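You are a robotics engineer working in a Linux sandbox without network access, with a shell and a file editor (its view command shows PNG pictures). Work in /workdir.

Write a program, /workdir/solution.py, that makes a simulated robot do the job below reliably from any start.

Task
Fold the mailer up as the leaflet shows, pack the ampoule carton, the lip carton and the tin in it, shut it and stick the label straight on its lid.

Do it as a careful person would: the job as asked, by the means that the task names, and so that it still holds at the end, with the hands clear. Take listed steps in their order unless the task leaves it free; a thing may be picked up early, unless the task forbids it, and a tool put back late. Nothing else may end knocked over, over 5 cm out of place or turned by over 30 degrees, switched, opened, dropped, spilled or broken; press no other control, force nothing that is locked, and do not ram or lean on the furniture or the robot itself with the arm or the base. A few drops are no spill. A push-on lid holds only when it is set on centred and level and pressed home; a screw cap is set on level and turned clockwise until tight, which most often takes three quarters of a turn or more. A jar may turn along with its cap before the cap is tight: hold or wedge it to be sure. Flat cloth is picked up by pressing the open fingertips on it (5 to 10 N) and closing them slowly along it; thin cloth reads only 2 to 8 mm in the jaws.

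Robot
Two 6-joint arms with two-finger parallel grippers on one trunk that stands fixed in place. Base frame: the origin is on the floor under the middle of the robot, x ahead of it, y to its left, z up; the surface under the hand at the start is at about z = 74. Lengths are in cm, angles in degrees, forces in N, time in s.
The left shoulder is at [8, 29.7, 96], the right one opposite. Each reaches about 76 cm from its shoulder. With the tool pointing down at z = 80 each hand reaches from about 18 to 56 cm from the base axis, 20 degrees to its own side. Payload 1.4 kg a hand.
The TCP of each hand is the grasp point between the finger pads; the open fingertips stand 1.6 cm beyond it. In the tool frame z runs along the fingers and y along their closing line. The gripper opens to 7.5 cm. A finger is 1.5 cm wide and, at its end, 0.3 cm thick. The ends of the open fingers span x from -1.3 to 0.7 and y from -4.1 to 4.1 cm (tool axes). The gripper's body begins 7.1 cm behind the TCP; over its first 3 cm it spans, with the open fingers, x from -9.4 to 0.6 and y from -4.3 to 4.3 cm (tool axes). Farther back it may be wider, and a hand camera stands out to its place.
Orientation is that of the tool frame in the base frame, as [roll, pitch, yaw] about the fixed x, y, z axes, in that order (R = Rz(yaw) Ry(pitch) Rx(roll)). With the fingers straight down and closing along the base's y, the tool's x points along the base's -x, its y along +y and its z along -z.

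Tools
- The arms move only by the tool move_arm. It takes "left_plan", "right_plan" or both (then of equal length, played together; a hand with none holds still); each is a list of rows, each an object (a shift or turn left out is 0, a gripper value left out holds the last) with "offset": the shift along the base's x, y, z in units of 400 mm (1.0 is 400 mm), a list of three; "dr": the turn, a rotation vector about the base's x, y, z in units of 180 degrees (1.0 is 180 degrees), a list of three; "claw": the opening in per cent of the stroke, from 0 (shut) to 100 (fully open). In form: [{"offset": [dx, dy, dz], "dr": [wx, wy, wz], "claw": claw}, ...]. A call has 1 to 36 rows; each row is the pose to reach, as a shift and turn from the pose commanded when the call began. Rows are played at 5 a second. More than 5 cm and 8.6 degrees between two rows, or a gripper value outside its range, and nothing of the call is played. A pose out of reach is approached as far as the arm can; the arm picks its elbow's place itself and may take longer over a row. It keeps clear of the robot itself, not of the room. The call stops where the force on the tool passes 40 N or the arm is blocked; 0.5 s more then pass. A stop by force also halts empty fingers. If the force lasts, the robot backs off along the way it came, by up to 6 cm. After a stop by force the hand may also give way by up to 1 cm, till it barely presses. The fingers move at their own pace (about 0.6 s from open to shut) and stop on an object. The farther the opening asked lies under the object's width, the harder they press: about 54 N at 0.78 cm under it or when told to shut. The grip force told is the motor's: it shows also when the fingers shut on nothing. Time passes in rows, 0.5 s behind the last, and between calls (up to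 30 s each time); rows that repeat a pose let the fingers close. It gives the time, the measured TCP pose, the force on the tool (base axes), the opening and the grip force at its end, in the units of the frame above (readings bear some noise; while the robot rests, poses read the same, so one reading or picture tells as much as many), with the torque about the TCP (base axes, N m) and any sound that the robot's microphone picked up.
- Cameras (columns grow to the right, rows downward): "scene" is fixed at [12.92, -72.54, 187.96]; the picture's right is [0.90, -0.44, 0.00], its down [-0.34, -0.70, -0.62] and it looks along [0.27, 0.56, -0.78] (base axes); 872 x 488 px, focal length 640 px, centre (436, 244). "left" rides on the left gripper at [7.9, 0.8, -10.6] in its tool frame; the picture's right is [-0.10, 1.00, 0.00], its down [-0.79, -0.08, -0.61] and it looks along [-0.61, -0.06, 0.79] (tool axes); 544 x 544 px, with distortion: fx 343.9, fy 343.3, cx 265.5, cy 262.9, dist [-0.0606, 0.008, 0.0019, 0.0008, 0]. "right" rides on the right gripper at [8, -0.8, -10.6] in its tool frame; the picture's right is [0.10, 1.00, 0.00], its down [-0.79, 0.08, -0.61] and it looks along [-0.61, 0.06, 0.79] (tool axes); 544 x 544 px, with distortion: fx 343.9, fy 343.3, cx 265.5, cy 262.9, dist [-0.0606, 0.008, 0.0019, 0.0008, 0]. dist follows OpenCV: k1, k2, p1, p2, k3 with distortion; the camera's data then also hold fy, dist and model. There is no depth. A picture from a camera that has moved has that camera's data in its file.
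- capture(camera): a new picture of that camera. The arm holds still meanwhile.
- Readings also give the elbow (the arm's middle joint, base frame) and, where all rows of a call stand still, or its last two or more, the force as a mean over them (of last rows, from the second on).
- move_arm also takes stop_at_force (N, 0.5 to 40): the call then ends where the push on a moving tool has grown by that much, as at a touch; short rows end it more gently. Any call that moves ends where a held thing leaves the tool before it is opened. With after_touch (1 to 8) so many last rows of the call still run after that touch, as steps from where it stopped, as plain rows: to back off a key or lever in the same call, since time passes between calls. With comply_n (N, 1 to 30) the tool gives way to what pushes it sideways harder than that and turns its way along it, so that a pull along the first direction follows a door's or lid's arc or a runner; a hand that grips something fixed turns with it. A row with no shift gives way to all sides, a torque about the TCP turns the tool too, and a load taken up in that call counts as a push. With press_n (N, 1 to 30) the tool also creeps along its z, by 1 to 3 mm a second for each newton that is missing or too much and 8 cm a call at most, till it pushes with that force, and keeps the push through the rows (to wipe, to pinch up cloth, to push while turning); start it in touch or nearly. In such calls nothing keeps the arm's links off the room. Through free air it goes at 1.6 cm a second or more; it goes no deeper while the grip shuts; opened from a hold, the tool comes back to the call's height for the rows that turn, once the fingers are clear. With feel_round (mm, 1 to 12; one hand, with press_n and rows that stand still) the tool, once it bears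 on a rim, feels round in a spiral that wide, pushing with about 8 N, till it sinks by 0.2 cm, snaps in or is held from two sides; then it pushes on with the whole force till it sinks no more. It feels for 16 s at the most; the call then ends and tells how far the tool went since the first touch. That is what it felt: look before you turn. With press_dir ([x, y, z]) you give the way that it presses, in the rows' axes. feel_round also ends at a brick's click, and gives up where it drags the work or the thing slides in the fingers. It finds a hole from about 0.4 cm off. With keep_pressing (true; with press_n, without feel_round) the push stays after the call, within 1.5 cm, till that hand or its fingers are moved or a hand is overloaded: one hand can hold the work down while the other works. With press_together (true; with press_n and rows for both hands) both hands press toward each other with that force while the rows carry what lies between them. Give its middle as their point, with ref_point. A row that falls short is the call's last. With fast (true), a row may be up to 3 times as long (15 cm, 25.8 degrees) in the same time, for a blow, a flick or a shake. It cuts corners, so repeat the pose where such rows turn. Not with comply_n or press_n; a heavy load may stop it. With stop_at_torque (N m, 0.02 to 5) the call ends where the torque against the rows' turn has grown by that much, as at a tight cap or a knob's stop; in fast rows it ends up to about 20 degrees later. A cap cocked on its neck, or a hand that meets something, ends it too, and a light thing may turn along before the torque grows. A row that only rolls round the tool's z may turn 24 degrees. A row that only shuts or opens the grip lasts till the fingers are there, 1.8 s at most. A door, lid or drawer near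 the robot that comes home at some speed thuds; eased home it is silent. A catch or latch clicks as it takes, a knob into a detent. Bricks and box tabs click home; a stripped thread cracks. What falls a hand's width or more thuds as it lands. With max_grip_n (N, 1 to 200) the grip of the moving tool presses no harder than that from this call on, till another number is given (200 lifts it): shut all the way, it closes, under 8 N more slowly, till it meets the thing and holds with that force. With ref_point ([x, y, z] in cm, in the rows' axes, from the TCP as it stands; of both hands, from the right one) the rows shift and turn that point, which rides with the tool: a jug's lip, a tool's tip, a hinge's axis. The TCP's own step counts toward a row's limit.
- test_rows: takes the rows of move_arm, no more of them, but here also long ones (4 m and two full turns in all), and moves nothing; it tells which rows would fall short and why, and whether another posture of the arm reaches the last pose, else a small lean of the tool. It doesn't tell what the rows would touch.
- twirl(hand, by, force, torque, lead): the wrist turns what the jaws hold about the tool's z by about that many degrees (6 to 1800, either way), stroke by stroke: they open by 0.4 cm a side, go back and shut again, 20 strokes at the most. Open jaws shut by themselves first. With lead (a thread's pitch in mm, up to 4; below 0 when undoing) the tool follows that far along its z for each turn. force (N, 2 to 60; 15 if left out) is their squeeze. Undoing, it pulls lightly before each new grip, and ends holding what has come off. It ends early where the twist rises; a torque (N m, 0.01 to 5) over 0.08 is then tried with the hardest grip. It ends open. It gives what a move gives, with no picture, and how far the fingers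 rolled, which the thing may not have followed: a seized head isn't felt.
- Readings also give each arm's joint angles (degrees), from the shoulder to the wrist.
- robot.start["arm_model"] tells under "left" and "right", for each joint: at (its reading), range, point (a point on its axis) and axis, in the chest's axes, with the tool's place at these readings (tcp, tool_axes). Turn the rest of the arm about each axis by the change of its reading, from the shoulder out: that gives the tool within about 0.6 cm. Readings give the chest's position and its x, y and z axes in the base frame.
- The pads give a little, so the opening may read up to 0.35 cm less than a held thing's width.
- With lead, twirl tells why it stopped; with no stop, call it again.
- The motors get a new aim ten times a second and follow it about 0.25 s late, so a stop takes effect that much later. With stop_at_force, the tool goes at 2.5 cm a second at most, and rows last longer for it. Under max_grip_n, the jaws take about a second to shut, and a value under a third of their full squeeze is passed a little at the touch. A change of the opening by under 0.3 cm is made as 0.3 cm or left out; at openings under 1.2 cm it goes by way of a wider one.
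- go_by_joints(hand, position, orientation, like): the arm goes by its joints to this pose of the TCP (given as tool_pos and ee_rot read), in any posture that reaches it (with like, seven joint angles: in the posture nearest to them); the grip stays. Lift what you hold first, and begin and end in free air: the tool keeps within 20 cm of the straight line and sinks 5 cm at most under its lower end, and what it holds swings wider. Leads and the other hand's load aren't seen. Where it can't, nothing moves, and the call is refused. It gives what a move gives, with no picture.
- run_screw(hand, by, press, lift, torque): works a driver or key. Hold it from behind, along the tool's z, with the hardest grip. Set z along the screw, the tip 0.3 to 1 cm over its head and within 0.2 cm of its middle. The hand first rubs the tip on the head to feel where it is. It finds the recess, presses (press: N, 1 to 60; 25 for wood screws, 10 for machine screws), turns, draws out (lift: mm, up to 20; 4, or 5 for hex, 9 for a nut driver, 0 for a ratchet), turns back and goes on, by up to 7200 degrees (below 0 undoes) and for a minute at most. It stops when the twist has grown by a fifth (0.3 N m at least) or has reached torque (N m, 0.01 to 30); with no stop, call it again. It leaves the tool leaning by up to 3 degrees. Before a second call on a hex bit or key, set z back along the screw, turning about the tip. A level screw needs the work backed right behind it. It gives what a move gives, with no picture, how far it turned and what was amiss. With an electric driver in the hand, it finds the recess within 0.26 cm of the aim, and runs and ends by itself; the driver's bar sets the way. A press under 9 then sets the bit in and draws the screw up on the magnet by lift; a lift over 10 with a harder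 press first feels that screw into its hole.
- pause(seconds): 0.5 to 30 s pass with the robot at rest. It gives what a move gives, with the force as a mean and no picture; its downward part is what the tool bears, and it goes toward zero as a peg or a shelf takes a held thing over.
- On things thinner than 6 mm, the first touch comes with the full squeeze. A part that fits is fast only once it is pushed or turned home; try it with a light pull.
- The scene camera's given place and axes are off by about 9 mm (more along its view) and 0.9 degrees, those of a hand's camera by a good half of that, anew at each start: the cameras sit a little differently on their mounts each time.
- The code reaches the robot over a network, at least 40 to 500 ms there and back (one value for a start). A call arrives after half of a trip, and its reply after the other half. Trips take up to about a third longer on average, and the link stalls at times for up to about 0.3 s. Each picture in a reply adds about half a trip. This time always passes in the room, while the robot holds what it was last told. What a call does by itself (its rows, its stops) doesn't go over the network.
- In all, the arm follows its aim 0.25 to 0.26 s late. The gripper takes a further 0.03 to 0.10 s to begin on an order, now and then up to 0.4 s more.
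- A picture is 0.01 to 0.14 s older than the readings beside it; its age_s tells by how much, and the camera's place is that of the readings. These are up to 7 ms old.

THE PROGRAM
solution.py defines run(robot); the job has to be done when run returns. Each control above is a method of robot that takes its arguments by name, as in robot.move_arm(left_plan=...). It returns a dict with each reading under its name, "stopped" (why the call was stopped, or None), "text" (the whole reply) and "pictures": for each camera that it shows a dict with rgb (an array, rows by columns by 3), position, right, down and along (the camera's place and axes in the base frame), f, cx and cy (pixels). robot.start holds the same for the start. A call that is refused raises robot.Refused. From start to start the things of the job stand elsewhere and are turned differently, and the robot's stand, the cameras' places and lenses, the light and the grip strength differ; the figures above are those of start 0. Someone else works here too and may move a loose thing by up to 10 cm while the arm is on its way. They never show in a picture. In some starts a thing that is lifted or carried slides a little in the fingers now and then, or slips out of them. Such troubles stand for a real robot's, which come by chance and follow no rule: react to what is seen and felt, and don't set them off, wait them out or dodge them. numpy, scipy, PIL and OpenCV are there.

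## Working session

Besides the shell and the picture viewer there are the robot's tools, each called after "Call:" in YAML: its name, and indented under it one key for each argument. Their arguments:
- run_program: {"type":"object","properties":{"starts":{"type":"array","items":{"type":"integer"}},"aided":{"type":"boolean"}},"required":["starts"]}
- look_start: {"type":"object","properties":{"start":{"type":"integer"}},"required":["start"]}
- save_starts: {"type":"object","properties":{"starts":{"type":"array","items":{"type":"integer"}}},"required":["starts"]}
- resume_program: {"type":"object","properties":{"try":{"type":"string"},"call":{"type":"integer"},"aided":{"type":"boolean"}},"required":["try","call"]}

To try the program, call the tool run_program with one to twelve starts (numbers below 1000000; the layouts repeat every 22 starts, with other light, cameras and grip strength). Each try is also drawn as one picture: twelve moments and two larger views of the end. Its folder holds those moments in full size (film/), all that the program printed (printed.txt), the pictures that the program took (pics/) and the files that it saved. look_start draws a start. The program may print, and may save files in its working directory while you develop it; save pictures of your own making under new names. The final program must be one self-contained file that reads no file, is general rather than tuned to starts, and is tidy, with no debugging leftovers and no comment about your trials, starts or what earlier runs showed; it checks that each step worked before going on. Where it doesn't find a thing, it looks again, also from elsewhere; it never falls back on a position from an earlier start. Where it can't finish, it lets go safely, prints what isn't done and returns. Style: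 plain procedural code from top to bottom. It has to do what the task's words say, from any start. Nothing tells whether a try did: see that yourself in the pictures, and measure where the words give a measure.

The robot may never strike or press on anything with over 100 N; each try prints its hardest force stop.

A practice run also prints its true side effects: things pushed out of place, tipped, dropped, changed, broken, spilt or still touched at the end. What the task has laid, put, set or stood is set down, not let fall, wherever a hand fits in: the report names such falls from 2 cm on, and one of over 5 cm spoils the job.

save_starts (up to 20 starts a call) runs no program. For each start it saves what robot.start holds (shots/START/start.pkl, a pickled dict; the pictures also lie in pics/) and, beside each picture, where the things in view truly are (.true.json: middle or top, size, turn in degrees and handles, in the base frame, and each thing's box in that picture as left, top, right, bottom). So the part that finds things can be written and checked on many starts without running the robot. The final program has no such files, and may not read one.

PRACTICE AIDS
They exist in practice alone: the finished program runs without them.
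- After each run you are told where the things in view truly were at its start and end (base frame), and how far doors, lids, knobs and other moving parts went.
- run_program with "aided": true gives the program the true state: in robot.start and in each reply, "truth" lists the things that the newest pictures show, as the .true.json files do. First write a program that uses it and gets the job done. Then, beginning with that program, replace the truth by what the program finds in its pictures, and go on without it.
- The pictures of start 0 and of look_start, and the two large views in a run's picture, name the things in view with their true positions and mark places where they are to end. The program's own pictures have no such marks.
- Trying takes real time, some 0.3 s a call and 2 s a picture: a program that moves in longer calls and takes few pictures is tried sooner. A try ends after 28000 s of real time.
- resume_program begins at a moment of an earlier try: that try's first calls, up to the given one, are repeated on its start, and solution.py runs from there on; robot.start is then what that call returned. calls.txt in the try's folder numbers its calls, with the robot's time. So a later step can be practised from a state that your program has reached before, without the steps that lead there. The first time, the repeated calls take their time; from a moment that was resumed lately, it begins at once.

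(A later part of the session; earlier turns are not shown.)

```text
truly, at the end (base frame, cm): mailer middle [39.0, 0.0, 74.1], turned -88.0 degrees; label middle [38.6, -2.4, 80.9], turned -89.0 degrees; mailer right wall top middle [39.3, -10.0, 80.9], turned to 92.4 degrees (shut 90.0, open 0.0); mailer left wall top middle [38.7, 10.0, 81.0], turned to 89.9 degrees (shut 90.0, open 0.0); mailer right front ear middle [36.1, -10.1, 77.4], turned to 89.5 degrees (shut 90.0, open 0.0); mailer right outer wall middle [39.3, -10.3, 77.6], turned to 89.6 degrees (shut 90.0, open 0.0); mailer left front ear middle [35.5, 9.9, 77.4], turned to 89.5 degrees (shut 90.0, open 0.0); mailer right inner wall middle [39.3, -9.6, 77.6], turned to 87.0 degrees (shut 90.0, open 0.0); mailer left outer wall middle [38.7, 10.4, 77.6], turned to 89.6 degrees (shut 90.0, open 0.0); mailer right lid wing middle [39.4, -8.6, 78.3], turned to 103.1 degrees (shut 90.0, open 0.0); goods tray middle [46.6, 29.3, 74.6], turned -90.0 degrees; mailer left inner wall middle [38.7, 9.6, 77.6], turned to 89.5 degrees (shut 90.0, open 0.0); mailer left lid wing middle [38.9, 9.1, 78.2], turned to 93.2 degrees (shut 90.0, open 0.0); mailer lid middle [39.0, 0.0, 80.7], turned to 91.4 degrees (shut 90.0, open 0.0); label feeder middle [50.3, -43.7, 77.7], turned -93.0 degrees; mailer front wall middle [33.3, -0.2, 77.5], turned to 89.4 degrees (shut 90.0, open 0.0)
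truly, parts that move: mailer left inner wall turns from 90 (shut) to 0 (open) degrees: 0 at the start, 0 to 108.7 on the way, 89.5 at the end; mailer left wall top turns from 90 (shut) to 0 (open) degrees: 0 at the start, 0 to 94.2 on the way, 89.9 at the end; mailer left outer wall turns from 90 (shut) to 0 (open) degrees: -0 at the start, -0 to 90.4 on the way, 89.6 at the end; mailer left front ear turns from 90 (shut) to 0 (open) degrees: -0 at the start, -76.6 to 172 on the way, 89.5 at the end; mailer left back ear turns from 90 (shut) to 0 (open) degrees: 0 at the start, -0.1 to 172 on the way, 89.5 at the end; mailer right inner wall turns from 90 (shut) to 0 (open) degrees: 0 at the start, -0.1 to 110 on the way, 87 at the end; mailer left lid wing turns from 90 (shut) to 0 (open) degrees: 0 at the start, -0.7 to 172 on the way, 93.2 at the end; mailer right wall top turns from 90 (shut) to 0 (open) degrees: 0 at the start, 0 to 94.3 on the way, 92.4 at the end

start 146: the program ran to its end; ended at 874 s after 484 calls; force stops 2, the hardest at 40 N; side effects: none; picture: runs/088_start146/film.png
truly, at the start (base frame, cm): mailer middle [34.9, -8.5, 74.1], turned -114.0 degrees; ampoule carton middle [49.5, 23.5, 75.2], turned -88.0 degrees; mailer inside top [35.2, -8.6, 74.3], turned -114.0 degrees; lip carton middle [31.5, 23.5, 75.2], turned -88.0 degrees; tin middle [38.8, 23.5, 75.2], turned -90.0 degrees; label middle [42.3, -46.7, 81.5], turned -100.0 degrees; mailer right outer wall middle [29.2, -21.0, 74.1], turned to -0.0 degrees (shut 90.0, open 0.0); mailer right front ear middle [21.6, -16.2, 74.1], turned to -0.0 degrees (shut 90.0, open 0.0); mailer front wall middle [26.6, -4.8, 74.1], turned to 0.0 degrees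 (shut 90.0, open 0.0); mailer right wall top middle [27.7, -24.4, 74.1], turned to 0.0 degrees (shut 90.0, open 0.0); mailer left front ear middle [31.8, 6.6, 74.1], turned to -0.0 degrees (shut 90.0, open 0.0); mailer right back ear middle [37.9, -23.5, 74.1], turned to 0.0 degrees (shut 90.0, open 0.0); mailer back wall middle [43.1, -12.2, 74.1], turned to -0.0 degrees (shut 90.0, open 0.0); mailer right inner wall middle [26.2, -27.8, 74.1], turned to 0.0 degrees (shut 90.0, open 0.0); mailer left wall top middle [42.0, 7.5, 74.1], turned to 0.0 degrees (shut 90.0, open 0.0); mailer left outer wall middle [40.5, 4.1, 74.1], turned to -0.0 degrees (shut 90.0, open 0.0)
truly, at the end (base frame, cm): mailer middle [37.9, -1.7, 74.1], turned -90.0 degrees; label middle [37.5, -4.3, 80.9], turned -91.0 degrees; mailer right wall top middle [37.8, -11.7, 80.9], turned to 91.2 degrees (shut 90.0, open 0.0); mailer right front ear middle [34.7, -11.7, 77.4], turned to 89.5 degrees (shut 90.0, open 0.0); mailer right outer wall middle [37.8, -12.0, 77.6], turned to 89.6 degrees (shut 90.0, open 0.0); goods tray middle [42.3, 23.4, 74.6], turned -90.0 degrees; mailer right inner wall middle [37.8, -11.3, 77.6], turned to 88.2 degrees (shut 90.0, open 0.0); mailer right lid wing middle [38.0, -10.3, 78.3], turned to 103.2 degrees (shut 90.0, open 0.0); mailer left wall top middle [37.9, 8.4, 80.9], turned to 91.0 degrees (shut 90.0, open 0.0); mailer left lid wing middle [38.1, 7.4, 78.2], turned to 92.2 degrees (shut 90.0, open 0.0); mailer lid middle [37.9, -1.7, 80.7], turned to 91.4 degrees (shut 90.0, open 0.0); mailer front wall middle [32.2, -1.6, 77.5], turned to 89.3 degrees (shut 90.0, open 0.0); mailer tuck flap middle [32.5, -1.6, 77.4], turned to 88.2 degrees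 (shut 90.0, open 0.0); label feeder middle [46.5, -47.4, 77.7], turned -100.0 degrees; mailer back wall middle [43.5, -1.7, 77.6], turned to 91.0 degrees (shut 90.0, open 0.0)
truly, parts that move: mailer right outer wall turns from 90 (shut) to 0 (open) degrees: -0 at the start, -0 to 90.4 on the way, 89.6 at the end; mailer right front ear turns from 90 (shut) to 0 (open) degrees: -0 at the start, -76.3 to 172 on the way, 89.5 at the end; mailer front wall turns from 90 (shut) to 0 (open) degrees: 0 at the start, 0 to 160.9 on the way, 89.3 at the end; mailer right wall top turns from 90 (shut) to 0 (open) degrees: 0 at the start, 0 to 94.2 on the way, 91.2 at the end; mailer left front ear turns from 90 (shut) to 0 (open) degrees: -0 at the start, -76.3 to 172 on the way, 89.5 at the end; mailer right back ear turns from 90 (shut) to 0 (open) degrees: 0 at the start, 0 to 172 on the way, 89.5 at the end; mailer back wall turns from 90 (shut) to 0 (open) degrees: -0 at the start, -0.1 to 91.1 on the way, 91 at the end; mailer right inner wall turns from 90 (shut) to 0 (open) degrees: 0 at the start, 0 to 110.9 on the way, 88.2 at the end

start 147: the program ran to its end; ended at 999 s after 489 calls; force stops 2, the hardest at 40 N; side effects: none; picture: runs/088_start147/film.png
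truly, at the start (base frame, cm): mailer middle [39.1, -0.8, 74.1], turned -144.0 degrees; ampoule carton middle [49.5, 33.5, 75.2], turned -88.0 degrees; mailer inside top [39.3, -1.1, 74.3], turned -144.0 degrees; lip carton middle [31.5, 33.5, 75.2], turned -88.0 degrees; tin middle [38.8, 33.5, 75.2], turned -90.0 degrees; label middle [41.0, -38.1, 81.5], turned -79.0 degrees; label feeder middle [45.2, -37.3, 77.7], turned -79.0 degrees; goods tray middle [42.0, 33.5, 74.6], turned -90.0 degrees; mailer left front ear middle [43.9, 13.8, 74.1], turned to -0.0 degrees (shut 90.0, open 0.0); mailer front wall middle [33.7, 6.5, 74.1], turned to 0.0 degrees (shut 90.0, open 0.0); mailer right lid wing middle [40.2, -22.2, 74.1], turned to 0.0 degrees (shut 90.0, open 0.0); mailer left outer wall middle [50.2, 7.3, 74.1], turned to -0.0 degrees (shut 90.0, open 0.0); mailer left wall top middle [53.2, 9.5, 74.1], turned to 0.0 degrees (shut 90.0, open 0.0); mailer left inner wall middle [56.1, 11.7, 74.1], turned to 0.0 degrees (shut 90.0, open 0.0); mailer right back ear middle [34.2, -15.4, 74.1], turned to 0.0 degrees (shut 90.0, open 0.0); mailer right front ear middle [23.7, -1.0, 74.1], turned to -0.0 degrees (shut 90.0, open 0.0)
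truly, at the end (base frame, cm): mailer middle [38.9, 0.4, 74.1], turned -88.0 degrees; label middle [39.1, -1.9, 80.9], turned -89.0 degrees; mailer left wall top middle [38.5, 10.4, 81.0], turned to 89.3 degrees (shut 90.0, open 0.0); mailer right wall top middle [39.3, -9.7, 80.9], turned to 92.1 degrees (shut 90.0, open 0.0); goods tray middle [42.1, 33.5, 74.6], turned -90.0 degrees; label feeder middle [45.2, -37.3, 77.7], turned -79.0 degrees; mailer right front ear middle [36.2, -9.8, 77.4], turned to 89.5 degrees (shut 90.0, open 0.0); mailer left outer wall middle [38.5, 10.7, 77.6], turned to 89.6 degrees (shut 90.0, open 0.0); mailer right outer wall middle [39.3, -10.0, 77.6], turned to 89.6 degrees (shut 90.0, open 0.0); mailer left inner wall middle [38.6, 10.0, 77.6], turned to 90.1 degrees (shut 90.0, open 0.0); mailer left lid wing middle [38.7, 9.4, 78.2], turned to 93.2 degrees (shut 90.0, open 0.0); mailer right inner wall middle [39.3, -9.3, 77.6], turned to 87.3 degrees (shut 90.0, open 0.0); mailer right lid wing middle [39.4, -8.3, 78.3], turned to 103.2 degrees (shut 90.0, open 0.0); mailer lid middle [39.0, 0.4, 80.7], turned to 91.3 degrees (shut 90.0, open 0.0); mailer front wall middle [33.2, 0.1, 77.5], turned to 89.3 degrees (shut 90.0, open 0.0); mailer tuck flap middle [33.5, 0.1, 77.4], turned to 88.3 degrees (shut 90.0, open 0.0)
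truly, parts that move: mailer left front ear turns from 90 (shut) to 0 (open) degrees: -0 at the start, -74.9 to 172 on the way, 89.5 at the end; mailer front wall turns from 90 (shut) to 0 (open) degrees: 0 at the start, 0 to 160.6 on the way, 89.3 at the end; mailer right lid wing turns from 90 (shut) to 0 (open) degrees: 0 at the start, 0 to 172 on the way, 103.2 at the end; mailer left outer wall turns from 90 (shut) to 0 (open) degrees: -0 at the start, -0 to 90.4 on the way, 89.6 at the end; mailer left wall top turns from 90 (shut) to 0 (open) degrees: 0 at the start, 0 to 94.3 on the way, 89.3 at the end; mailer left inner wall turns from 90 (shut) to 0 (open) degrees: 0 at the start, 0 to 109.9 on the way, 90.1 at the end; mailer right back ear turns from 90 (shut) to 0 (open) degrees: 0 at the start, 0 to 172 on the way, 89.5 at the end; mailer right front ear turns from 90 (shut) to 0 (open) degrees: -0 at the start, -74.9 to 172 on the way, 89.5 at the end
```

```bash
cd /workdir && cp solution.py old/solution_088.py && for d in runs/088_*; do echo "$d: $(cat $d/printed.txt | tr '\n' '|')"; done; ls runs/088_start136 runs/088_start136/film; ls runs/088_start136/pics | wc -l
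```

```text
runs/088_start136: 
runs/088_start137: 
runs/088_start138: Trying again, as the mailer is not as expected.|
runs/088_start139: 
runs/088_start140: Trying again, as a hand was stopped on its way.|
runs/088_start141: 
runs/088_start142: Trying again, as a hand was stopped on its way.|Trying again, as a hand was stopped on its way.|
runs/088_start143: 
runs/088_start144: 
runs/088_start145: 
runs/088_start146: 
runs/088_start147: 
runs/088_start136:
calls.txt
film
film.png
pics
printed.txt
solution.py

runs/088_start136/film:
00_0s.png
01_45s.png
02_68s.png
03_103s.png
04_144s.png
05_203s.png
06_257s.png
07_359s.png
08_494s.png
09_653s.png
10_728s.png
11_819s.png
186
```

View /workdir/runs/088_start142/film.png

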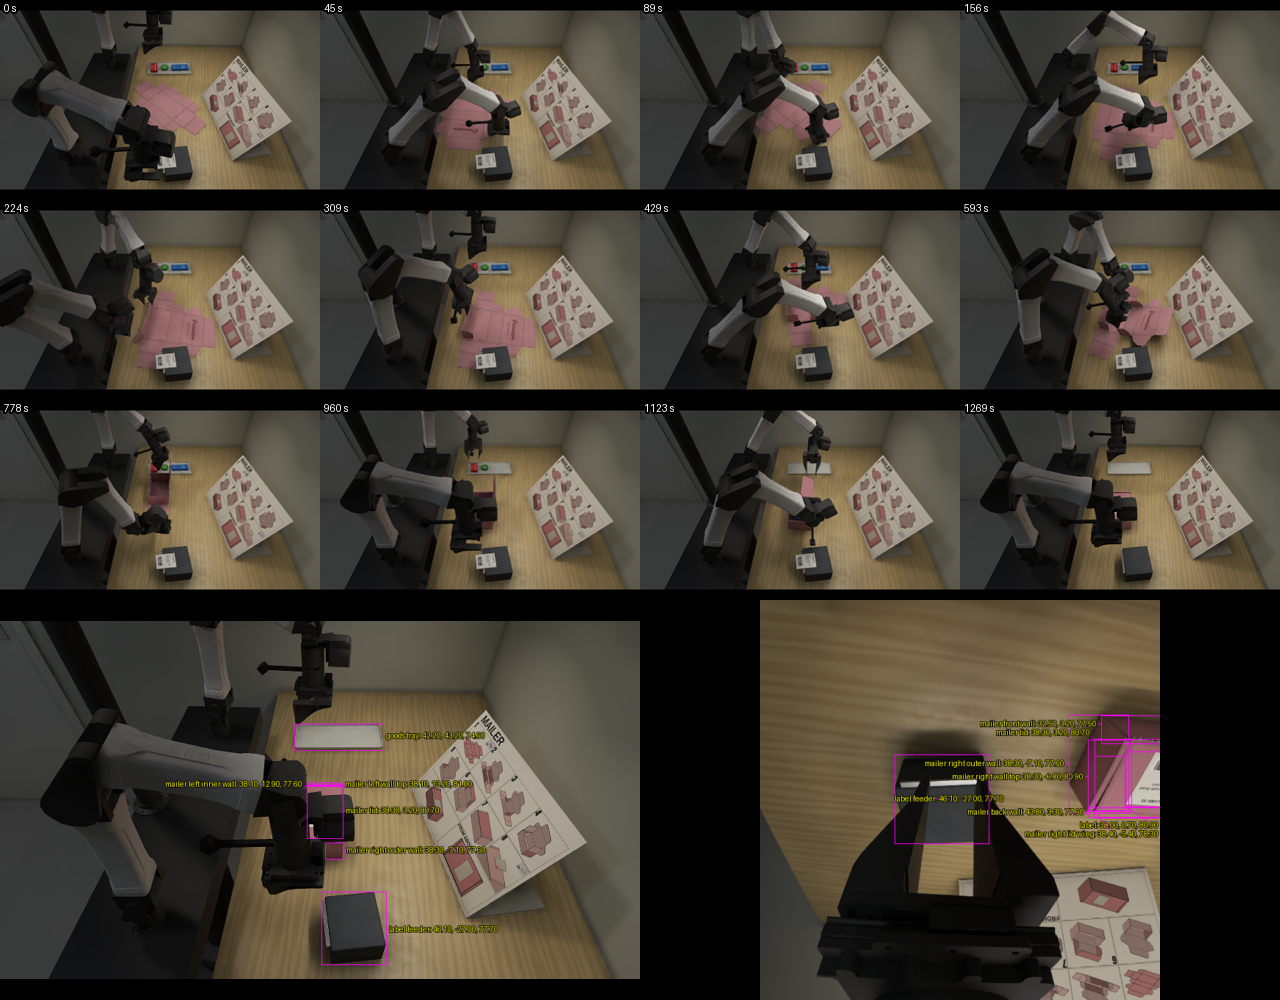

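```bash
cd /workdir && ls runs/088_start136/pics | tail -40 | tr '\n' ' '; echo; tail -5 runs/088_start136/calls.txt | cut -c1-200; cat src/50_pack.py src/55_lid.py
```

```text
364_left.json 364_left.png 371_left.json 371_left.png 376_left.json 376_left.png 379_left.json 379_left.png 385_left.json 385_left.png 391_left.json 391_left.png 394_left.json 394_left.png 399_right.json 399_right.png 416_right.json 416_right.png 418_right.json 418_right.png 437_left.json 437_left.png 456_left.json 456_left.png 458_left.json 458_left.png 465_left.json 465_left.png 467_left.json 467_left.png 471_left.json 471_left.png 474_right.json 474_right.png 480_right.json 480_right.png 484_left.json 484_left.png 504_left.json 504_left.png 
450 812.6 s move_arm
451 812.7 s capture
452 814.3 s move_arm
453 818.1 s move_arm
454 819.1 s move_arm


# ---------------------------------------------------------------- packing

STACK_V = 0.7


def stack_height():
    return CARD + sum(GOODS[name][2] for name in S.packed)


def inside_by(name, pose):
    """By how much one of the goods keeps within the room that the lid's flaps leave in the box."""
    u, v, _ = ((placed(pose, body_of(name, 0)) - placed(S.mailer, np.zeros(3))) @ about(Z, S.mailer[2])).T
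    return min(8.6 - abs(u).max(), v.min() + 4.4, 5.9 - v.max())


def sighting(views, name):
    """The pose of one of the goods, in the box or outside it, and the height of its underside; or None."""
    for bottom in (stack_height(), TRAY_FLOOR):
        pose = find_good(views, name, bottom)
        if pose is not None and (inside_by(name, pose) > -3) == (bottom != TRAY_FLOOR):
            return pose, bottom
    return None


def search_for(name, views):
    seen = sighting(views, name)
    if not seen:
        arrive({'left': at('left', (4, -1, 17), tool(12, 0, 0, 90), FULL_GAP), 'right': parked('right', FULL_GAP)})
        seen = sighting([look('left')], name) or sighting(look_from(LOOKOUTS + FURTHER_LOOKOUTS), name)
    if not seen:
        raise Failed(f'the {name} is not to be seen')
    return seen


def on_thing(hand, pose, bottom, hold, tilt, gap, up=0.0, down=0.0):
    """A waypoint with the fingers across a thing's width. The hold is the hand's lean and its place along the thing."""
    R = about(X, tilt) @ tool(hold[0], spin=90)
    place = (hold[1], -0.6 * up * np.tan(np.radians(tilt)), bottom + 0.3 + dip(R) + 2.4 * abs(R[2, 1]) + up)
    return at(hand, place, R, gap, (0, 0, -down), pose=pose)


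def taking_ways(hand, name, pose, bottom, hold, turn, tilt):
    wide = min(GOODS[name][1] + 1.8, FULL_GAP)
    return [on_thing(hand, pose + (0, 0, turn), bottom, hold, tilt, gap, up)
            for gap, up in ((wide, 8), (wide, 2.2), (wide, 0), (0, 0), (0, 8.5))]


def laying_ways(hand, name, hold, turn, tilt):
    width, level = GOODS[name][1], stack_height()
    pose = np.array([*placed(S.mailer, (0, STACK_V, 0))[:2], S.mailer[2] + turn])
    steps = ((width, 9 - level, 0), (width, 1.2, 0), (width, -0.15, 2),
             (width + 0.8, 0, 0), (width + 0.8, 9.5 - level, 0))
    return [on_thing(hand, pose, level, hold, tilt, gap, up, down) for gap, up, down in steps]


def plan_laying(hand, name, hold):
    """The least trouble that laying a thing in the box can be with this hold, and the turn and tilt for that."""
    long, wide = GOODS[name][:2]
    turns = (0, -10, 10, 180, 170, 190) if long > wide else (90, 270, 0, 180, 45, 315)
    cloud, other = obstacles(without=['clutter']), swept(OTHER[hand], [parked(OTHER[hand], FULL_GAP)])
    return min((trouble(hand, laying_ways(hand, name, hold, turn, tilt), cloud, other)
                + 0.2 * abs(tilt) + 0.25 * abs(wrap(turn, 45)), turn, tilt)
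               for turn, tilt in product(turns, (0, 6, -6, 12, -12)))


def plan_taking(name, pose, bottom):
    """The hand, the hold, the turn and the tilt for taking a thing that are the least trouble on the way to the box."""
    long, wide = GOODS[name][:2]
    cloud, options = obstacles(without=['clutter']), []
    for hand, hold in product(HANDS, product((25, 35, 45, 15, 0), {0, 0.33 * (long - wide)})):
        if hand == 'left' or min(options)[0] > 25:
            turns = range(0, 360, 180 if long > wide else 30)
            cost, turn, tilt = min((trouble(hand, taking_ways(hand, name, pose, bottom, hold, turn, tilt), cloud, None)
                                    + 0.6 * abs(tilt), turn, tilt) for turn, tilt in product(turns, (0, 7, -7)))
            if cost < 1000:
                cost += plan_laying(hand, name, hold)[0] + 0.5 * hold[1] + 0.02 * abs(hold[0] - 25)
            options.append((cost, hand, hold, turn, tilt))
    if min(options)[0] >= 1000:
        raise Failed(f'the {name} is out of reach')
    return min(options)[1:]


def take_good(name, pose, bottom):
    """Looks at the thing again from right above it, as it may have been moved, and picks it up."""
    long, wide = GOODS[name][:2]
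    for _ in range(3):
        hand, hold, turn, tilt = plan_taking(name, pose, bottom)
        arrive({hand: taking_ways(hand, name, pose, bottom, hold, turn, tilt)[0],
                OTHER[hand]: parked(OTHER[hand], FULL_GAP)})
        seen = sighting([picture(hand)], name)
        if not seen:
            raise Failed(f'the {name} is no longer where it was')
        change, bottom = np.r_[seen[0][:2] - pose[:2], wrap(seen[0][2] - pose[2], 180) * (long > wide)], seen[1]
        pose = pose + change
        if (abs(change) < (2, 2, 8)).all():
            break
    ways = taking_ways(hand, name, pose, bottom, hold, turn, tilt)
    stroke(hand, ways[:2], cm=2.5, settle=0)
    stroke(hand, ways[2:3], cm=0.8)
    grip(hand, 0, force=22, wait=0.6)
    if abs(reading(hand).gap - wide) > 0.7:
        raise Failed(f'the {hand} hand missed the {name}')
    S.held[hand], S.taken_along = hold, ways
    S.load[hand] = np.c_[np.outer(np.linspace(-1, 1, 3) * (long - wide) / 2 - hold[1], about(Y, hold[0])[:, 0]),
                         np.full(3, wide / 2)]
    stroke(hand, ways[4:], cm=2, carrying=True)


def lost_good(hand):
    return reading(hand).gap < 3.6 or 'left the tool' in (S.reply.get('stopped') or '')


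def lay_good(hand, name):
    hold = S.held[hand]
    turn, tilt = plan_laying(hand, name, hold)[1:]
    travel(hand, laying_ways(hand, name, hold, turn, tilt)[0]._replace(gap=0), carrying=True)
    look(hand)
    if lost_good(hand):
        raise Failed(f'the {name} slipped out of the {hand} hand')
    ways = laying_ways(hand, name, hold, turn, tilt)
    stroke(hand, [way._replace(gap=0) for way in ways[:2]], cm=2, carrying=True)
    stroke(hand, [ways[2]._replace(gap=0)], cm=0.5, settle=2, carrying=True)
    forget_load(hand)
    grip(hand, ways[3].gap)
    stroke(hand, ways[3:], cm=2)
    return look(hand)


def pack_next():
    """Lays the next of the goods on the stack in the box. Tells whether there was one left."""
    if len(S.packed) == len(GOODS):
        return False
    name = list(GOODS)[len(S.packed)]
    if not S.held:
        seen = search_for(name, S.views)
        if inside_by(name, seen[0]) > 0:
            S.packed.append(name)
            return True
        if not S.packed:
            make_room(unfit_for_lid)
        take_good(name, *seen)
    if inside_by(name, search_for(name, [lay_good(next(iter(S.held)), name)])[0]) < 0:
        raise Failed(f'the {name} does not lie well in the box')
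    S.packed.append(name)
    return True


# ---------------------------------------------------------------- the lid

LID = TUCK_V - LID_V
LID_PARTS = ['lid', 'tuck flap', 'left wing', 'right wing']


def lid_lean():
    """By how many degrees the lid leans forward from upright."""
    return S.folds['back wall'] + S.folds['lid'] - 90


def on_lid(hand, angle, place, R, gap=0.0, down=0.0, finger=None):
    """A waypoint that is given for the upright lid, from its hinge, and has turned forward with it by this angle."""
    turn = about(X, angle)
    return at(hand, lid_hinge() + turn @ place, turn @ R, gap, (0, 0, -down), finger)


def lid_hinge():
    return np.array([0, FLOOR_V + WALL * cos_sin(np.clip(S.folds['back wall'], 86, 91))[0], WALL + CARD / 2])


def hold_lid(hand, avoid):
    """Takes the standing lid from the side, across its flat wing, and sets it upright."""
    def make(lean, s):
        R = tool(lean, spin=90)
        return [on_lid(hand, angle, (7.6, 0, s) - back * R[:, 2], R, gap)
                for angle, back, gap in ((lid_lean(), 9.5, 4.5), (lid_lean(), 0, 4.5), (0, 0, 0))]
    cloud = obstacles(without=['lid', hand + ' wing'], sweeps=[{'tuck flap': angle} for angle in (65, 95, 125)])
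    chosen = choose(hand, make, cloud, swept(OTHER[hand], avoid), lean=(62, 66, 58), s=(4.6, 5.2))
    arrive({hand: make(**chosen)[0], OTHER[hand]: avoid[0]})
    look(hand)
    ways = make(**chosen)
    stroke(hand, ways[:2], cm=2.5)
    pinch(hand, 'lid')
    stroke(hand, ways[2:])
    S.folds['lid'] -= lid_lean()


def lid_flap_ways(hand, name, lean, along, end=128):
    """The tuck flap is creased only so far that it still springs against the front wall, which keeps the lid shut."""
    if name == 'tuck flap':
        return pinch_fold_ways(hand, lid_hinge() + (along, 0, LID), Z, -Y, tool(lean, spin=90), 5.1, S.folds[name], end)
    return pinch_fold_ways(hand, lid_hinge() + (WING_U + 0.2, 0, along), X, -Y, tool(lean, spin=90),
                           3.7, S.folds[name], depth=2)


def plan_lid_flap(hand, name):
    leans, places = ((52, 60, 45), (1, 3)) if name == 'tuck flap' else ((60, 64, 57), (4.6, 5.2))
    return choose(hand, lambda **choice: joined(lid_flap_ways(hand, name, **choice)),
                  obstacles(without=[name, 'lid', hand + ' wing']), None, lean=leans, along=places)


def fold_lid_flap(hand, name, pressed=0.0, **options):
    """Gives back the waypoints that let the flap go."""
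    chosen = plan_lid_flap(hand, name)
    travel(hand, lid_flap_ways(hand, name, **chosen).enter[0])
    look(hand)
    ways = lid_flap_ways(hand, name, **chosen, **options)
    pinch_fold(hand, ways, pressed)
    if pressed and not 0.31 < reading(hand).gap < 1.2:
        raise Failed(f'the {name} did not fold over')
    return ways.leave


def fold_lid_flaps():
    """The right hand keeps hold of its wing, so as to steady the lid. Gives back the waypoints that let it go."""
    hold_lid('left', joined(lid_flap_ways('right', 'tuck flap', **plan_lid_flap('right', 'tuck flap'))))
    for end in (128, 134, 140):
        if S.folds['tuck flap'] < 54:
            stroke('right', fold_lid_flap('right', 'tuck flap', end=end))
            look('right', {'tuck flap': (62, 0, 30)})
    if S.folds['tuck flap'] < 48:
        raise Failed('the tuck flap did not take its crease')
    leave = fold_lid_flap('right', 'right wing', 0.4)
    S.folds['right wing'] = 172
    grip('left', 3.5)
    stroke('left', [shifted(S.aim['left'], -9.5 * S.aim['left'].R[:, 2])], cm=2.5, settle=0)
    stroke('left', fold_lid_flap('left', 'left wing', 1.2), max_grip_n=200)
    look('left', {'left wing': (95,)})
    return leave


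def shutting_ways(hand, lean, u):
    """The open fingers sit over the lid's front corner and carry it down; one then presses the lid home."""
    def astride(angle, deep, force=0.0, behind=0.0):
        R = about(X, -min(angle + 8, 28)) @ tool(np.interp(angle, (0, 30), (lean, 20)), spin=90)
        gap = 3.9 / abs(R[1, 1])
        down = deep + gap * abs(R[2, 1]) - 0.5 * abs(R[2, 0])
        return on_lid(hand, angle, (u, CARD / 2 + behind, LID - down), R, gap + 0.3 * behind, force, Y)

    def on_top(angle, force, up=0.0):
        R = about(X, -7 - angle) @ tool(20, spin=90)
        return on_lid(hand, angle, (u, CARD / 2 + 0.2 + up, 7.4), R, 4.4, force, Y)
    first = np.clip(lid_lean(), 0, 52)
    return SimpleNamespace(
        over=[astride(first, -5, 0, 1.3), astride(first, -2, 0, 1.3), astride(first, -0.5, 3, 1.3)],
        enter=[astride(first, 0.7, 6, 0.7), astride(first, 1.7, 7)],
        carry=[astride(angle, np.interp(angle, (58, 68), (1.8, 1)), np.interp(angle, (15, 35), (6, 3.5)))
               for angle in (5, 15, 25, 35, 45, 52, 58, 63, 68) if angle > first],
        press=[on_top(70, 7), on_top(76, 8), on_top(83, 8), on_top(90, 10), on_top(90, 16)],
        leave=[on_top(90, 6), on_top(90, 0), on_top(90, 0, 1.5), on_top(90, 0, 8)])


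def shut_lid(leave):
    chosen = choose('left', lambda **choice: joined(shutting_ways('left', **choice)),
                    obstacles(without=[*LID_PARTS, 'front wall']), None, lean=(35, 25, 45), u=(2, 4))
    travel('left', shutting_ways('left', **chosen).over[0])
    look('left')
    ways = shutting_ways('left', **chosen)
    stroke('left', ways.over + ways.enter, cm=0.8)
    if leave:
        stroke('right', leave, max_grip_n=200)
        S.folds['right wing'] = 98
    S.unsure = ['lid']
    stroke('left', ways.carry + ways.press, cm=0.8, degrees=4, settle=4)
    stroke('left', ways.leave)
    S.folds.update({'lid': 91, 'tuck flap': 90, 'left wing': 93})
    look('left', {'lid': (91, 70, 45)})


def shut_next():
    """Folds the lid's flaps if they need it, and shuts the lid. Tells whether that was still to do."""
    if lid_lean() > 78:
        return False
    flaps_folded = S.folds['tuck flap'] > 42 and min(S.folds['left wing'], S.folds['right wing']) > 72
    make_room(unfit_for_lid)
    S.unsure = LID_PARTS if lid_lean() < 45 else ['lid']
    shut_lid([] if flaps_folded else fold_lid_flaps())
    return True
```

```bash
cd /workdir && cat src/60_label.py src/70_run.py
```

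```text
# ---------------------------------------------------------------- the label

LABEL_U, LID_TOP = 2.1, WALL + CARD
# How the right hand holds the label by its faces: its yaw and spin, and the fingertips' place on the label.
Hold = namedtuple('Hold', 'yaw spin u v')


def at_label(pose, height, hold, tilt, gap, ahead=0.0, back=0.0, finger=None):
    R = about(X, -tilt) @ tool(0, 90, -hold.yaw, hold.spin)
    level = R[:, 2] * (1, 1, 0)
    return at('right', (hold.u, hold.v + ahead, height) - back * level / length(level), R, gap,
              finger=finger, pose=pose)


def label_taking_ways(hold, tilt):
    """The lower finger goes in under the label and lifts its end; only then does the upper one come down on it."""
    under = -0.8 - 1.7 * np.tan(np.radians(tilt))
    return [at_label(S.places['label'], FEEDER_TOP + up, hold, tilt, gap, ahead, back, -Z) for gap, ahead, back, up in
            ((5, 0, 3.5, under), (5, 0, 0, under), (3, 0, 0, 0.2), (0, 0, 0, 0.5), (0, 1.5, 0, 6))]


def label_place():
    return np.array([*placed(S.mailer, (LABEL_U, 0, 0))[:2], S.mailer[2]])


def label_laying_ways(hold, tilt):
    """The label's far edge meets the lid first, and the fingers come down in an arc about it."""
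    def way(angle, gap=0.0, back=0.0, up=0.0):
        c, s = np.multiply(cos_sin(angle), LABEL_HALF[1] - hold.v)
        return at_label(label_place(), LID_TOP + s + up, hold, tilt, gap, LABEL_HALF[1] - hold.v - c, back)
    return SimpleNamespace(over=[way(tilt + 5, up=3), way(tilt + 5, up=1.3)],
                           down=[way(angle) for angle in np.linspace(tilt + 5, 7, 6)],
                           leave=[way(7, 1), way(7, 1, 3), way(7, 1, 3, 6)])


def plan_label_laying(hold):
    cloud = obstacles(without=['lid', 'label'])
    return min((trouble('right', joined(label_laying_ways(hold, tilt)), cloud, None) + 0.08 * tilt, tilt)
               for tilt in (30, 40, 50))


def sight_label():
    """Looks from close by where the label is, and whether its end is free."""
    for _ in range(3):
        before = S.places['label']

        def watching(forward, back):
            return [at('right', (0, -back, 17), tool(0, forward), FULL_GAP, pose=(*before[:2], -90))]
        chosen = choose('right', watching, obstacles(), None, forward=(0, 10, 20), back=(6, 9))
        arrive({'right': watching(**chosen)[0], 'left': parked('left', 0)})
        view = picture('right')
        if not find_label([view]):
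            raise Failed('the label is no longer where it was')
        if length(S.places['label'][:2] - before[:2]) < 3:
            break
    if find_feeder(view) and length(S.places['feeder'][:2] - S.places['label'][:2]) < LABEL_FED - 1.2:
        raise Failed('the label does not stand out from the feeder')


def take_label():
    """Pinches the end of the label that stands out from the feeder and peels it off."""
    sight_label()
    cloud, options = obstacles(without=['label', 'feeder']), []
    for yaw, spin in product((0, 20, -20, 40, -40), (90, -90)):
        hold = Hold(yaw, spin, 1.7 * cos_sin(yaw)[1], 1.4 - LABEL_HALF[1])
        cost, tilt = min((trouble('right', label_taking_ways(hold, tilt), cloud, None) + 0.15 * max(tilt, 22), tilt)
                         for tilt in (15, 22, 30, 40))
        options.append((cost + plan_label_laying(hold)[0] + 0.03 * abs(yaw), hold, tilt))
    _, hold, tilt = min(options)
    ways = label_taking_ways(hold, tilt)
    travel('right', ways[0])
    stroke('right', ways[1:2])
    stroke('right', ways[2:4], cm=0.6, settle=3, max_grip_n=200)
    S.held['right'], S.taken_along = hold, ways
    stroke('right', ways[4:], carrying=True)
    if find_label([picture('right')]):
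        forget_load('right')
        raise Failed('the label stayed on the feeder')
    S.load['right'] = np.array([(-1.5, 0, 4, 2), (1.5, 0, 4, 2)])


def label_in_hand(view, hold):
    """The hold that a picture of the label in the right hand shows, or None. The label droops a little."""
    tips, spread = as_true('right', reading('right')), np.array([6, 0.6, 0.6, 5])

    def corners(change):
        yaw, u, v, droop = change + (hold.yaw, hold.u, hold.v, 5)
        return tips.p + (LABEL_CORNERS - (u, v, 0)) @ (tips.R @ tool(0, 90, -yaw, hold.spin).T @ about(X, -droop)).T

    def misses(change, pixels):
        return misses_of(view, corners(change), pixels)
    for patch in patches(view.colours['white'], 600, 4):
        pixels = own_outline(view, patch)
        pixels = pixels[misses(np.zeros(4), pixels) < 60]
        if len(pixels) > 80:
            change = least_squares(lambda change: np.r_[misses(change, pixels), 4 * change / spread], np.zeros(4),
                                   x_scale=spread, loss='soft_l1').x
            if (abs(misses(change, pixels)) < 4).mean() > 0.6:
                return Hold(hold.yaw + change[0], hold.spin, hold.u + change[1], hold.v + change[2])
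    return None


def on_label(u, v, R, up=0.0, force=0.0, gap=0.0):
    return at('left', (-u, v, LID_TOP + dip(R) + up), R, gap, (0, 0, -force), pose=label_place())


def watch_label():
    """The hold that the left hand sees the right one have on the label."""
    def watching(lean, u, v):
        return [on_label(u, v, tool(lean, 0, 0, 90), 12, gap=FULL_GAP)]
    S.load['right'] = NO_LOAD
    for places in ({'u': (-3, -6), 'v': (3, 5)}, {'u': (-8, -10), 'v': (6, 8)}, {'u': (0, -2), 'v': (7, 9)}):
        chosen = choose('left', watching, obstacles(), standing('right'), lean=(10, 20, 30), **places)
        travel('left', watching(**chosen)[0])
        hold = label_in_hand(look('left'), S.held['right'])
        if hold:
            return hold
    forget_load('right')
    raise Failed('the label is not seen in the hand')


def lay_label():
    """The left hand pins the label's far end to the lid while the right hand draws out."""
    def pinning(lean, yaw):
        R = tool(lean, 0, yaw, 90)
        return [on_label(-5, 2.5, R, 7), on_label(0, 2.5, R, 2.5), on_label(0, 2.5, R, 0.7), on_label(0, 2.5, R, 0, 6)]
    tilt = plan_label_laying(S.held['right'])[1]
    park('left')
    travel('right', label_laying_ways(S.held['right'], tilt).over[0], carrying=True)
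    ways = label_laying_ways(watch_label(), tilt)
    stroke('right', ways.over, carrying=True)
    chosen = choose('left', pinning, obstacles(without=['lid']), swept('right', ways.down + ways.leave),
                    lean=(25, 35, 45, 55), yaw=(0, -15, -30))
    travel('left', pinning(**chosen)[0])
    stroke('right', ways.down, cm=0.6)
    stroke('left', pinning(**chosen)[1:3])
    stroke('left', pinning(**chosen)[3:], cm=0.3)
    forget_load('right')
    S.label_laid = True
    stroke('right', ways.leave, cm=0.6)
    stroke('left', pinning(**chosen)[2:0:-1])


def press_label():
    """Dabs the label down all over, and looks whether it lies straight in its place."""
    park('right')
    dabs = ((0.8, 0), (0.3, 0), (0, 0), (0, 3), (0, 7), (0, 7), (0.1, 0), (0.8, 0))
    R = choose('left', lambda R: [on_label(u, v, R, 0, 7) for u, v in product((-2, 2), (-3.3, 3.3))],
               obstacles(without=['lid']), None, R=[tool(lean, 0, 0, 90) for lean in (25, 35, 15)])['R']
    travel('left', on_label(0, 3.3, R, 2.5))
    stroke('left', [on_label(u, v, R, *dab) for u, v in product((0, -2, 2), np.linspace(3.3, -3.3, 6)) for dab in dabs])
    let_go('left')
    travel('left', on_label(-4, 0, tool(10, 0, 0, 90), 12, gap=FULL_GAP))
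    view = look('left', {'lid': (91, 70)})
    fits = [fitted_body(view, LABEL_CORNERS + LID_TOP * Z, patch) for patch in patches(view.colours['white'], 600, 4)]
    pose, share = max([(None, 0), *fits], key=lambda pair: pair[1])
    if share < 0.3 or length(pose[:2] - label_place()[:2]) > 2 or abs(wrap(pose[2] - S.mailer[2], 180)) > 6:
        print('The label is not seen to lie straight in its place.')
    S.label_pressed = True


def label_next():
    """Takes the next step with the label. Tells whether there was one left."""
    if S.label_pressed:
        return False
    if S.label_laid:
        press_label()
    elif S.held:
        lay_label()
    else:
        take_label()
    return True


# ---------------------------------------------------------------- the job

def set_up(robot):
    S.robot, S.reply, S.clicks, S.wariness = robot, robot.start, 0, 0.0
    S.aim, S.lead, S.held, S.places, S.balance, S.unsure = {}, {}, {}, {}, {}, []
    S.error, S.load, S.bears_at = (dict.fromkeys(HANDS, value) for value in (NO_ERROR, NO_LOAD, 0))
    S.mount, S.cast = dict.fromkeys(HANDS, np.zeros(3)), dict.fromkeys(HANDS, np.zeros(2))
    S.mailer, S.folds, S.clutter = np.zeros(3), dict.fromkeys(NAMES[1:], 0.0), np.zeros((0, 3))
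    S.latched, S.packed, S.label_laid, S.label_pressed = set(), [], False, False
    S.sent, S.doubt = {hand: reading(hand) for hand in HANDS}, first_doubt()
    for hand in HANDS:
        stay(hand)


def back_off(hands=HANDS):
    """The hands stop pushing, let go of the mailer and draw back the way that has the most room."""
    gaps = {}
    for hand in hands:
        stay(hand)
        gap, S.bears_at[hand] = reading(hand).gap, 0
        if lost_good(hand) and not isinstance(S.held.get(hand), Hold):
            forget_load(hand)
        gaps[hand] = 0 if hand in S.held else min(gap + 1.8 * (gap > 0.01), FULL_GAP)
    move({hand: [S.aim[hand]._replace(gap=gaps[hand])] for hand in hands}, settle=3, max_grip_n=22 if S.held else 200)
    for hand in sorted(hands, key=lambda hand: -S.aim[hand].p[2]):
        here, cloud, other = S.aim[hand], obstacles(), standing(OTHER[hand])

        def crowding(shift):
            arm = swept(hand, [here, shifted(here, shift)])
            return (np.maximum(2 - room_for(arm, cloud, other), 0) ** 2).mean() + 9 * max(-limit_margin(arm.q), 0)
        if here.p[2] < TABLE + 18:
            shifts = [up * Z - back * here.R[:, 2] for up, back in ((9, 0), (5, 5), (2, 9), (0, 10), (5, 0))]
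            move({hand: [shifted(here, min(shifts, key=crowding))]}, cm=1.5)


def put_back():
    """What a hand still holds is set down where it was taken."""
    for hand in list(S.held):
        *open_ways, gripping, lifted = S.taken_along
        travel(hand, lifted)
        stroke(hand, [gripping])
        forget_load(hand)
        grip(hand, open_ways[-1].gap)
        stroke(hand, open_ways[::-1])


def see_through(take_step, look_first, most_failures):
    """Takes steps until none is left. After one that fails, the hands let go and the table is looked over anew."""
    failures, upset = 0, False
    for _ in range(18 + most_failures):
        try:
            if upset:
                back_off()
            if upset or look_first:
                survey()
            S.unsure, upset, look_first = [], False, False
            if not take_step():
                return
        except (Failed, S.robot.Refused) as failure:
            failures, upset = failures + 1, True
            if failures > most_failures:
                raise Failed(failure)
            print(f'Trying again, as {failure}.')
    raise Failed('it took too many steps')


STAGES = [('folding the mailer', fold_next, True, 8), ('packing', pack_next, True, 8),
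          ('shutting the lid', shut_next, False, 4), ('sticking the label on', label_next, False, 4)]


def run(robot):
    set_up(robot)
    for number, (_, *stage) in enumerate(STAGES):
        try:
            see_through(*stage)
        except Failed as failure:
            print(f'Stopped, as {failure}. Not done: {", ".join(what for what, *_ in STAGES[number:])}.')
            break
    try:
        back_off()
        put_back()
        arrive({hand: parked(hand, S.aim[hand].gap) for hand in HANDS})
    except (Failed, robot.Refused) as failure:
        print(f'The hands could not be drawn right back, as {failure}.')
```

```bash
cd /workdir && cat > dev/ends.py <<'E'
import sys,glob,cv2,numpy as np
rows=[]
for d in sorted(glob.glob(f'runs/{sys.argv[1]}_*')):
    P=sorted(glob.glob(d+'/pics/*_left.png'))
    best=None
    for p in P[-22:]:
        im=cv2.imread(p).astype(float)+2; b,g,r=im[...,0],im[...,1],im[...,2]
        n=((g>1.25*r)&(g>1.15*b)&(g>30)).sum()
        if n>1500: best=p
    a=cv2.resize(cv2.imread(best or P[-2]),(260,260),interpolation=cv2.INTER_AREA); b=cv2.resize(cv2.imread(P[-1]),(260,260),interpolation=cv2.INTER_AREA)
    t=np.hstack([a,b]); t=np.clip(t*min(2.0,110/t.mean()),0,255).astype(np.uint8)
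    cv2.putText(t,d.split('start')[1],(4,20),0,0.7,(0,255,255),2); rows.append(t)
while len(rows)%3: rows.append(np.zeros_like(rows[0]))
cv2.imwrite('v/a.png',np.vstack([np.hstack(rows[i:i+3]) for i in range(0,len(rows),3)]))
E
python3 dev/ends.py 088
```

```text
(no output)
```

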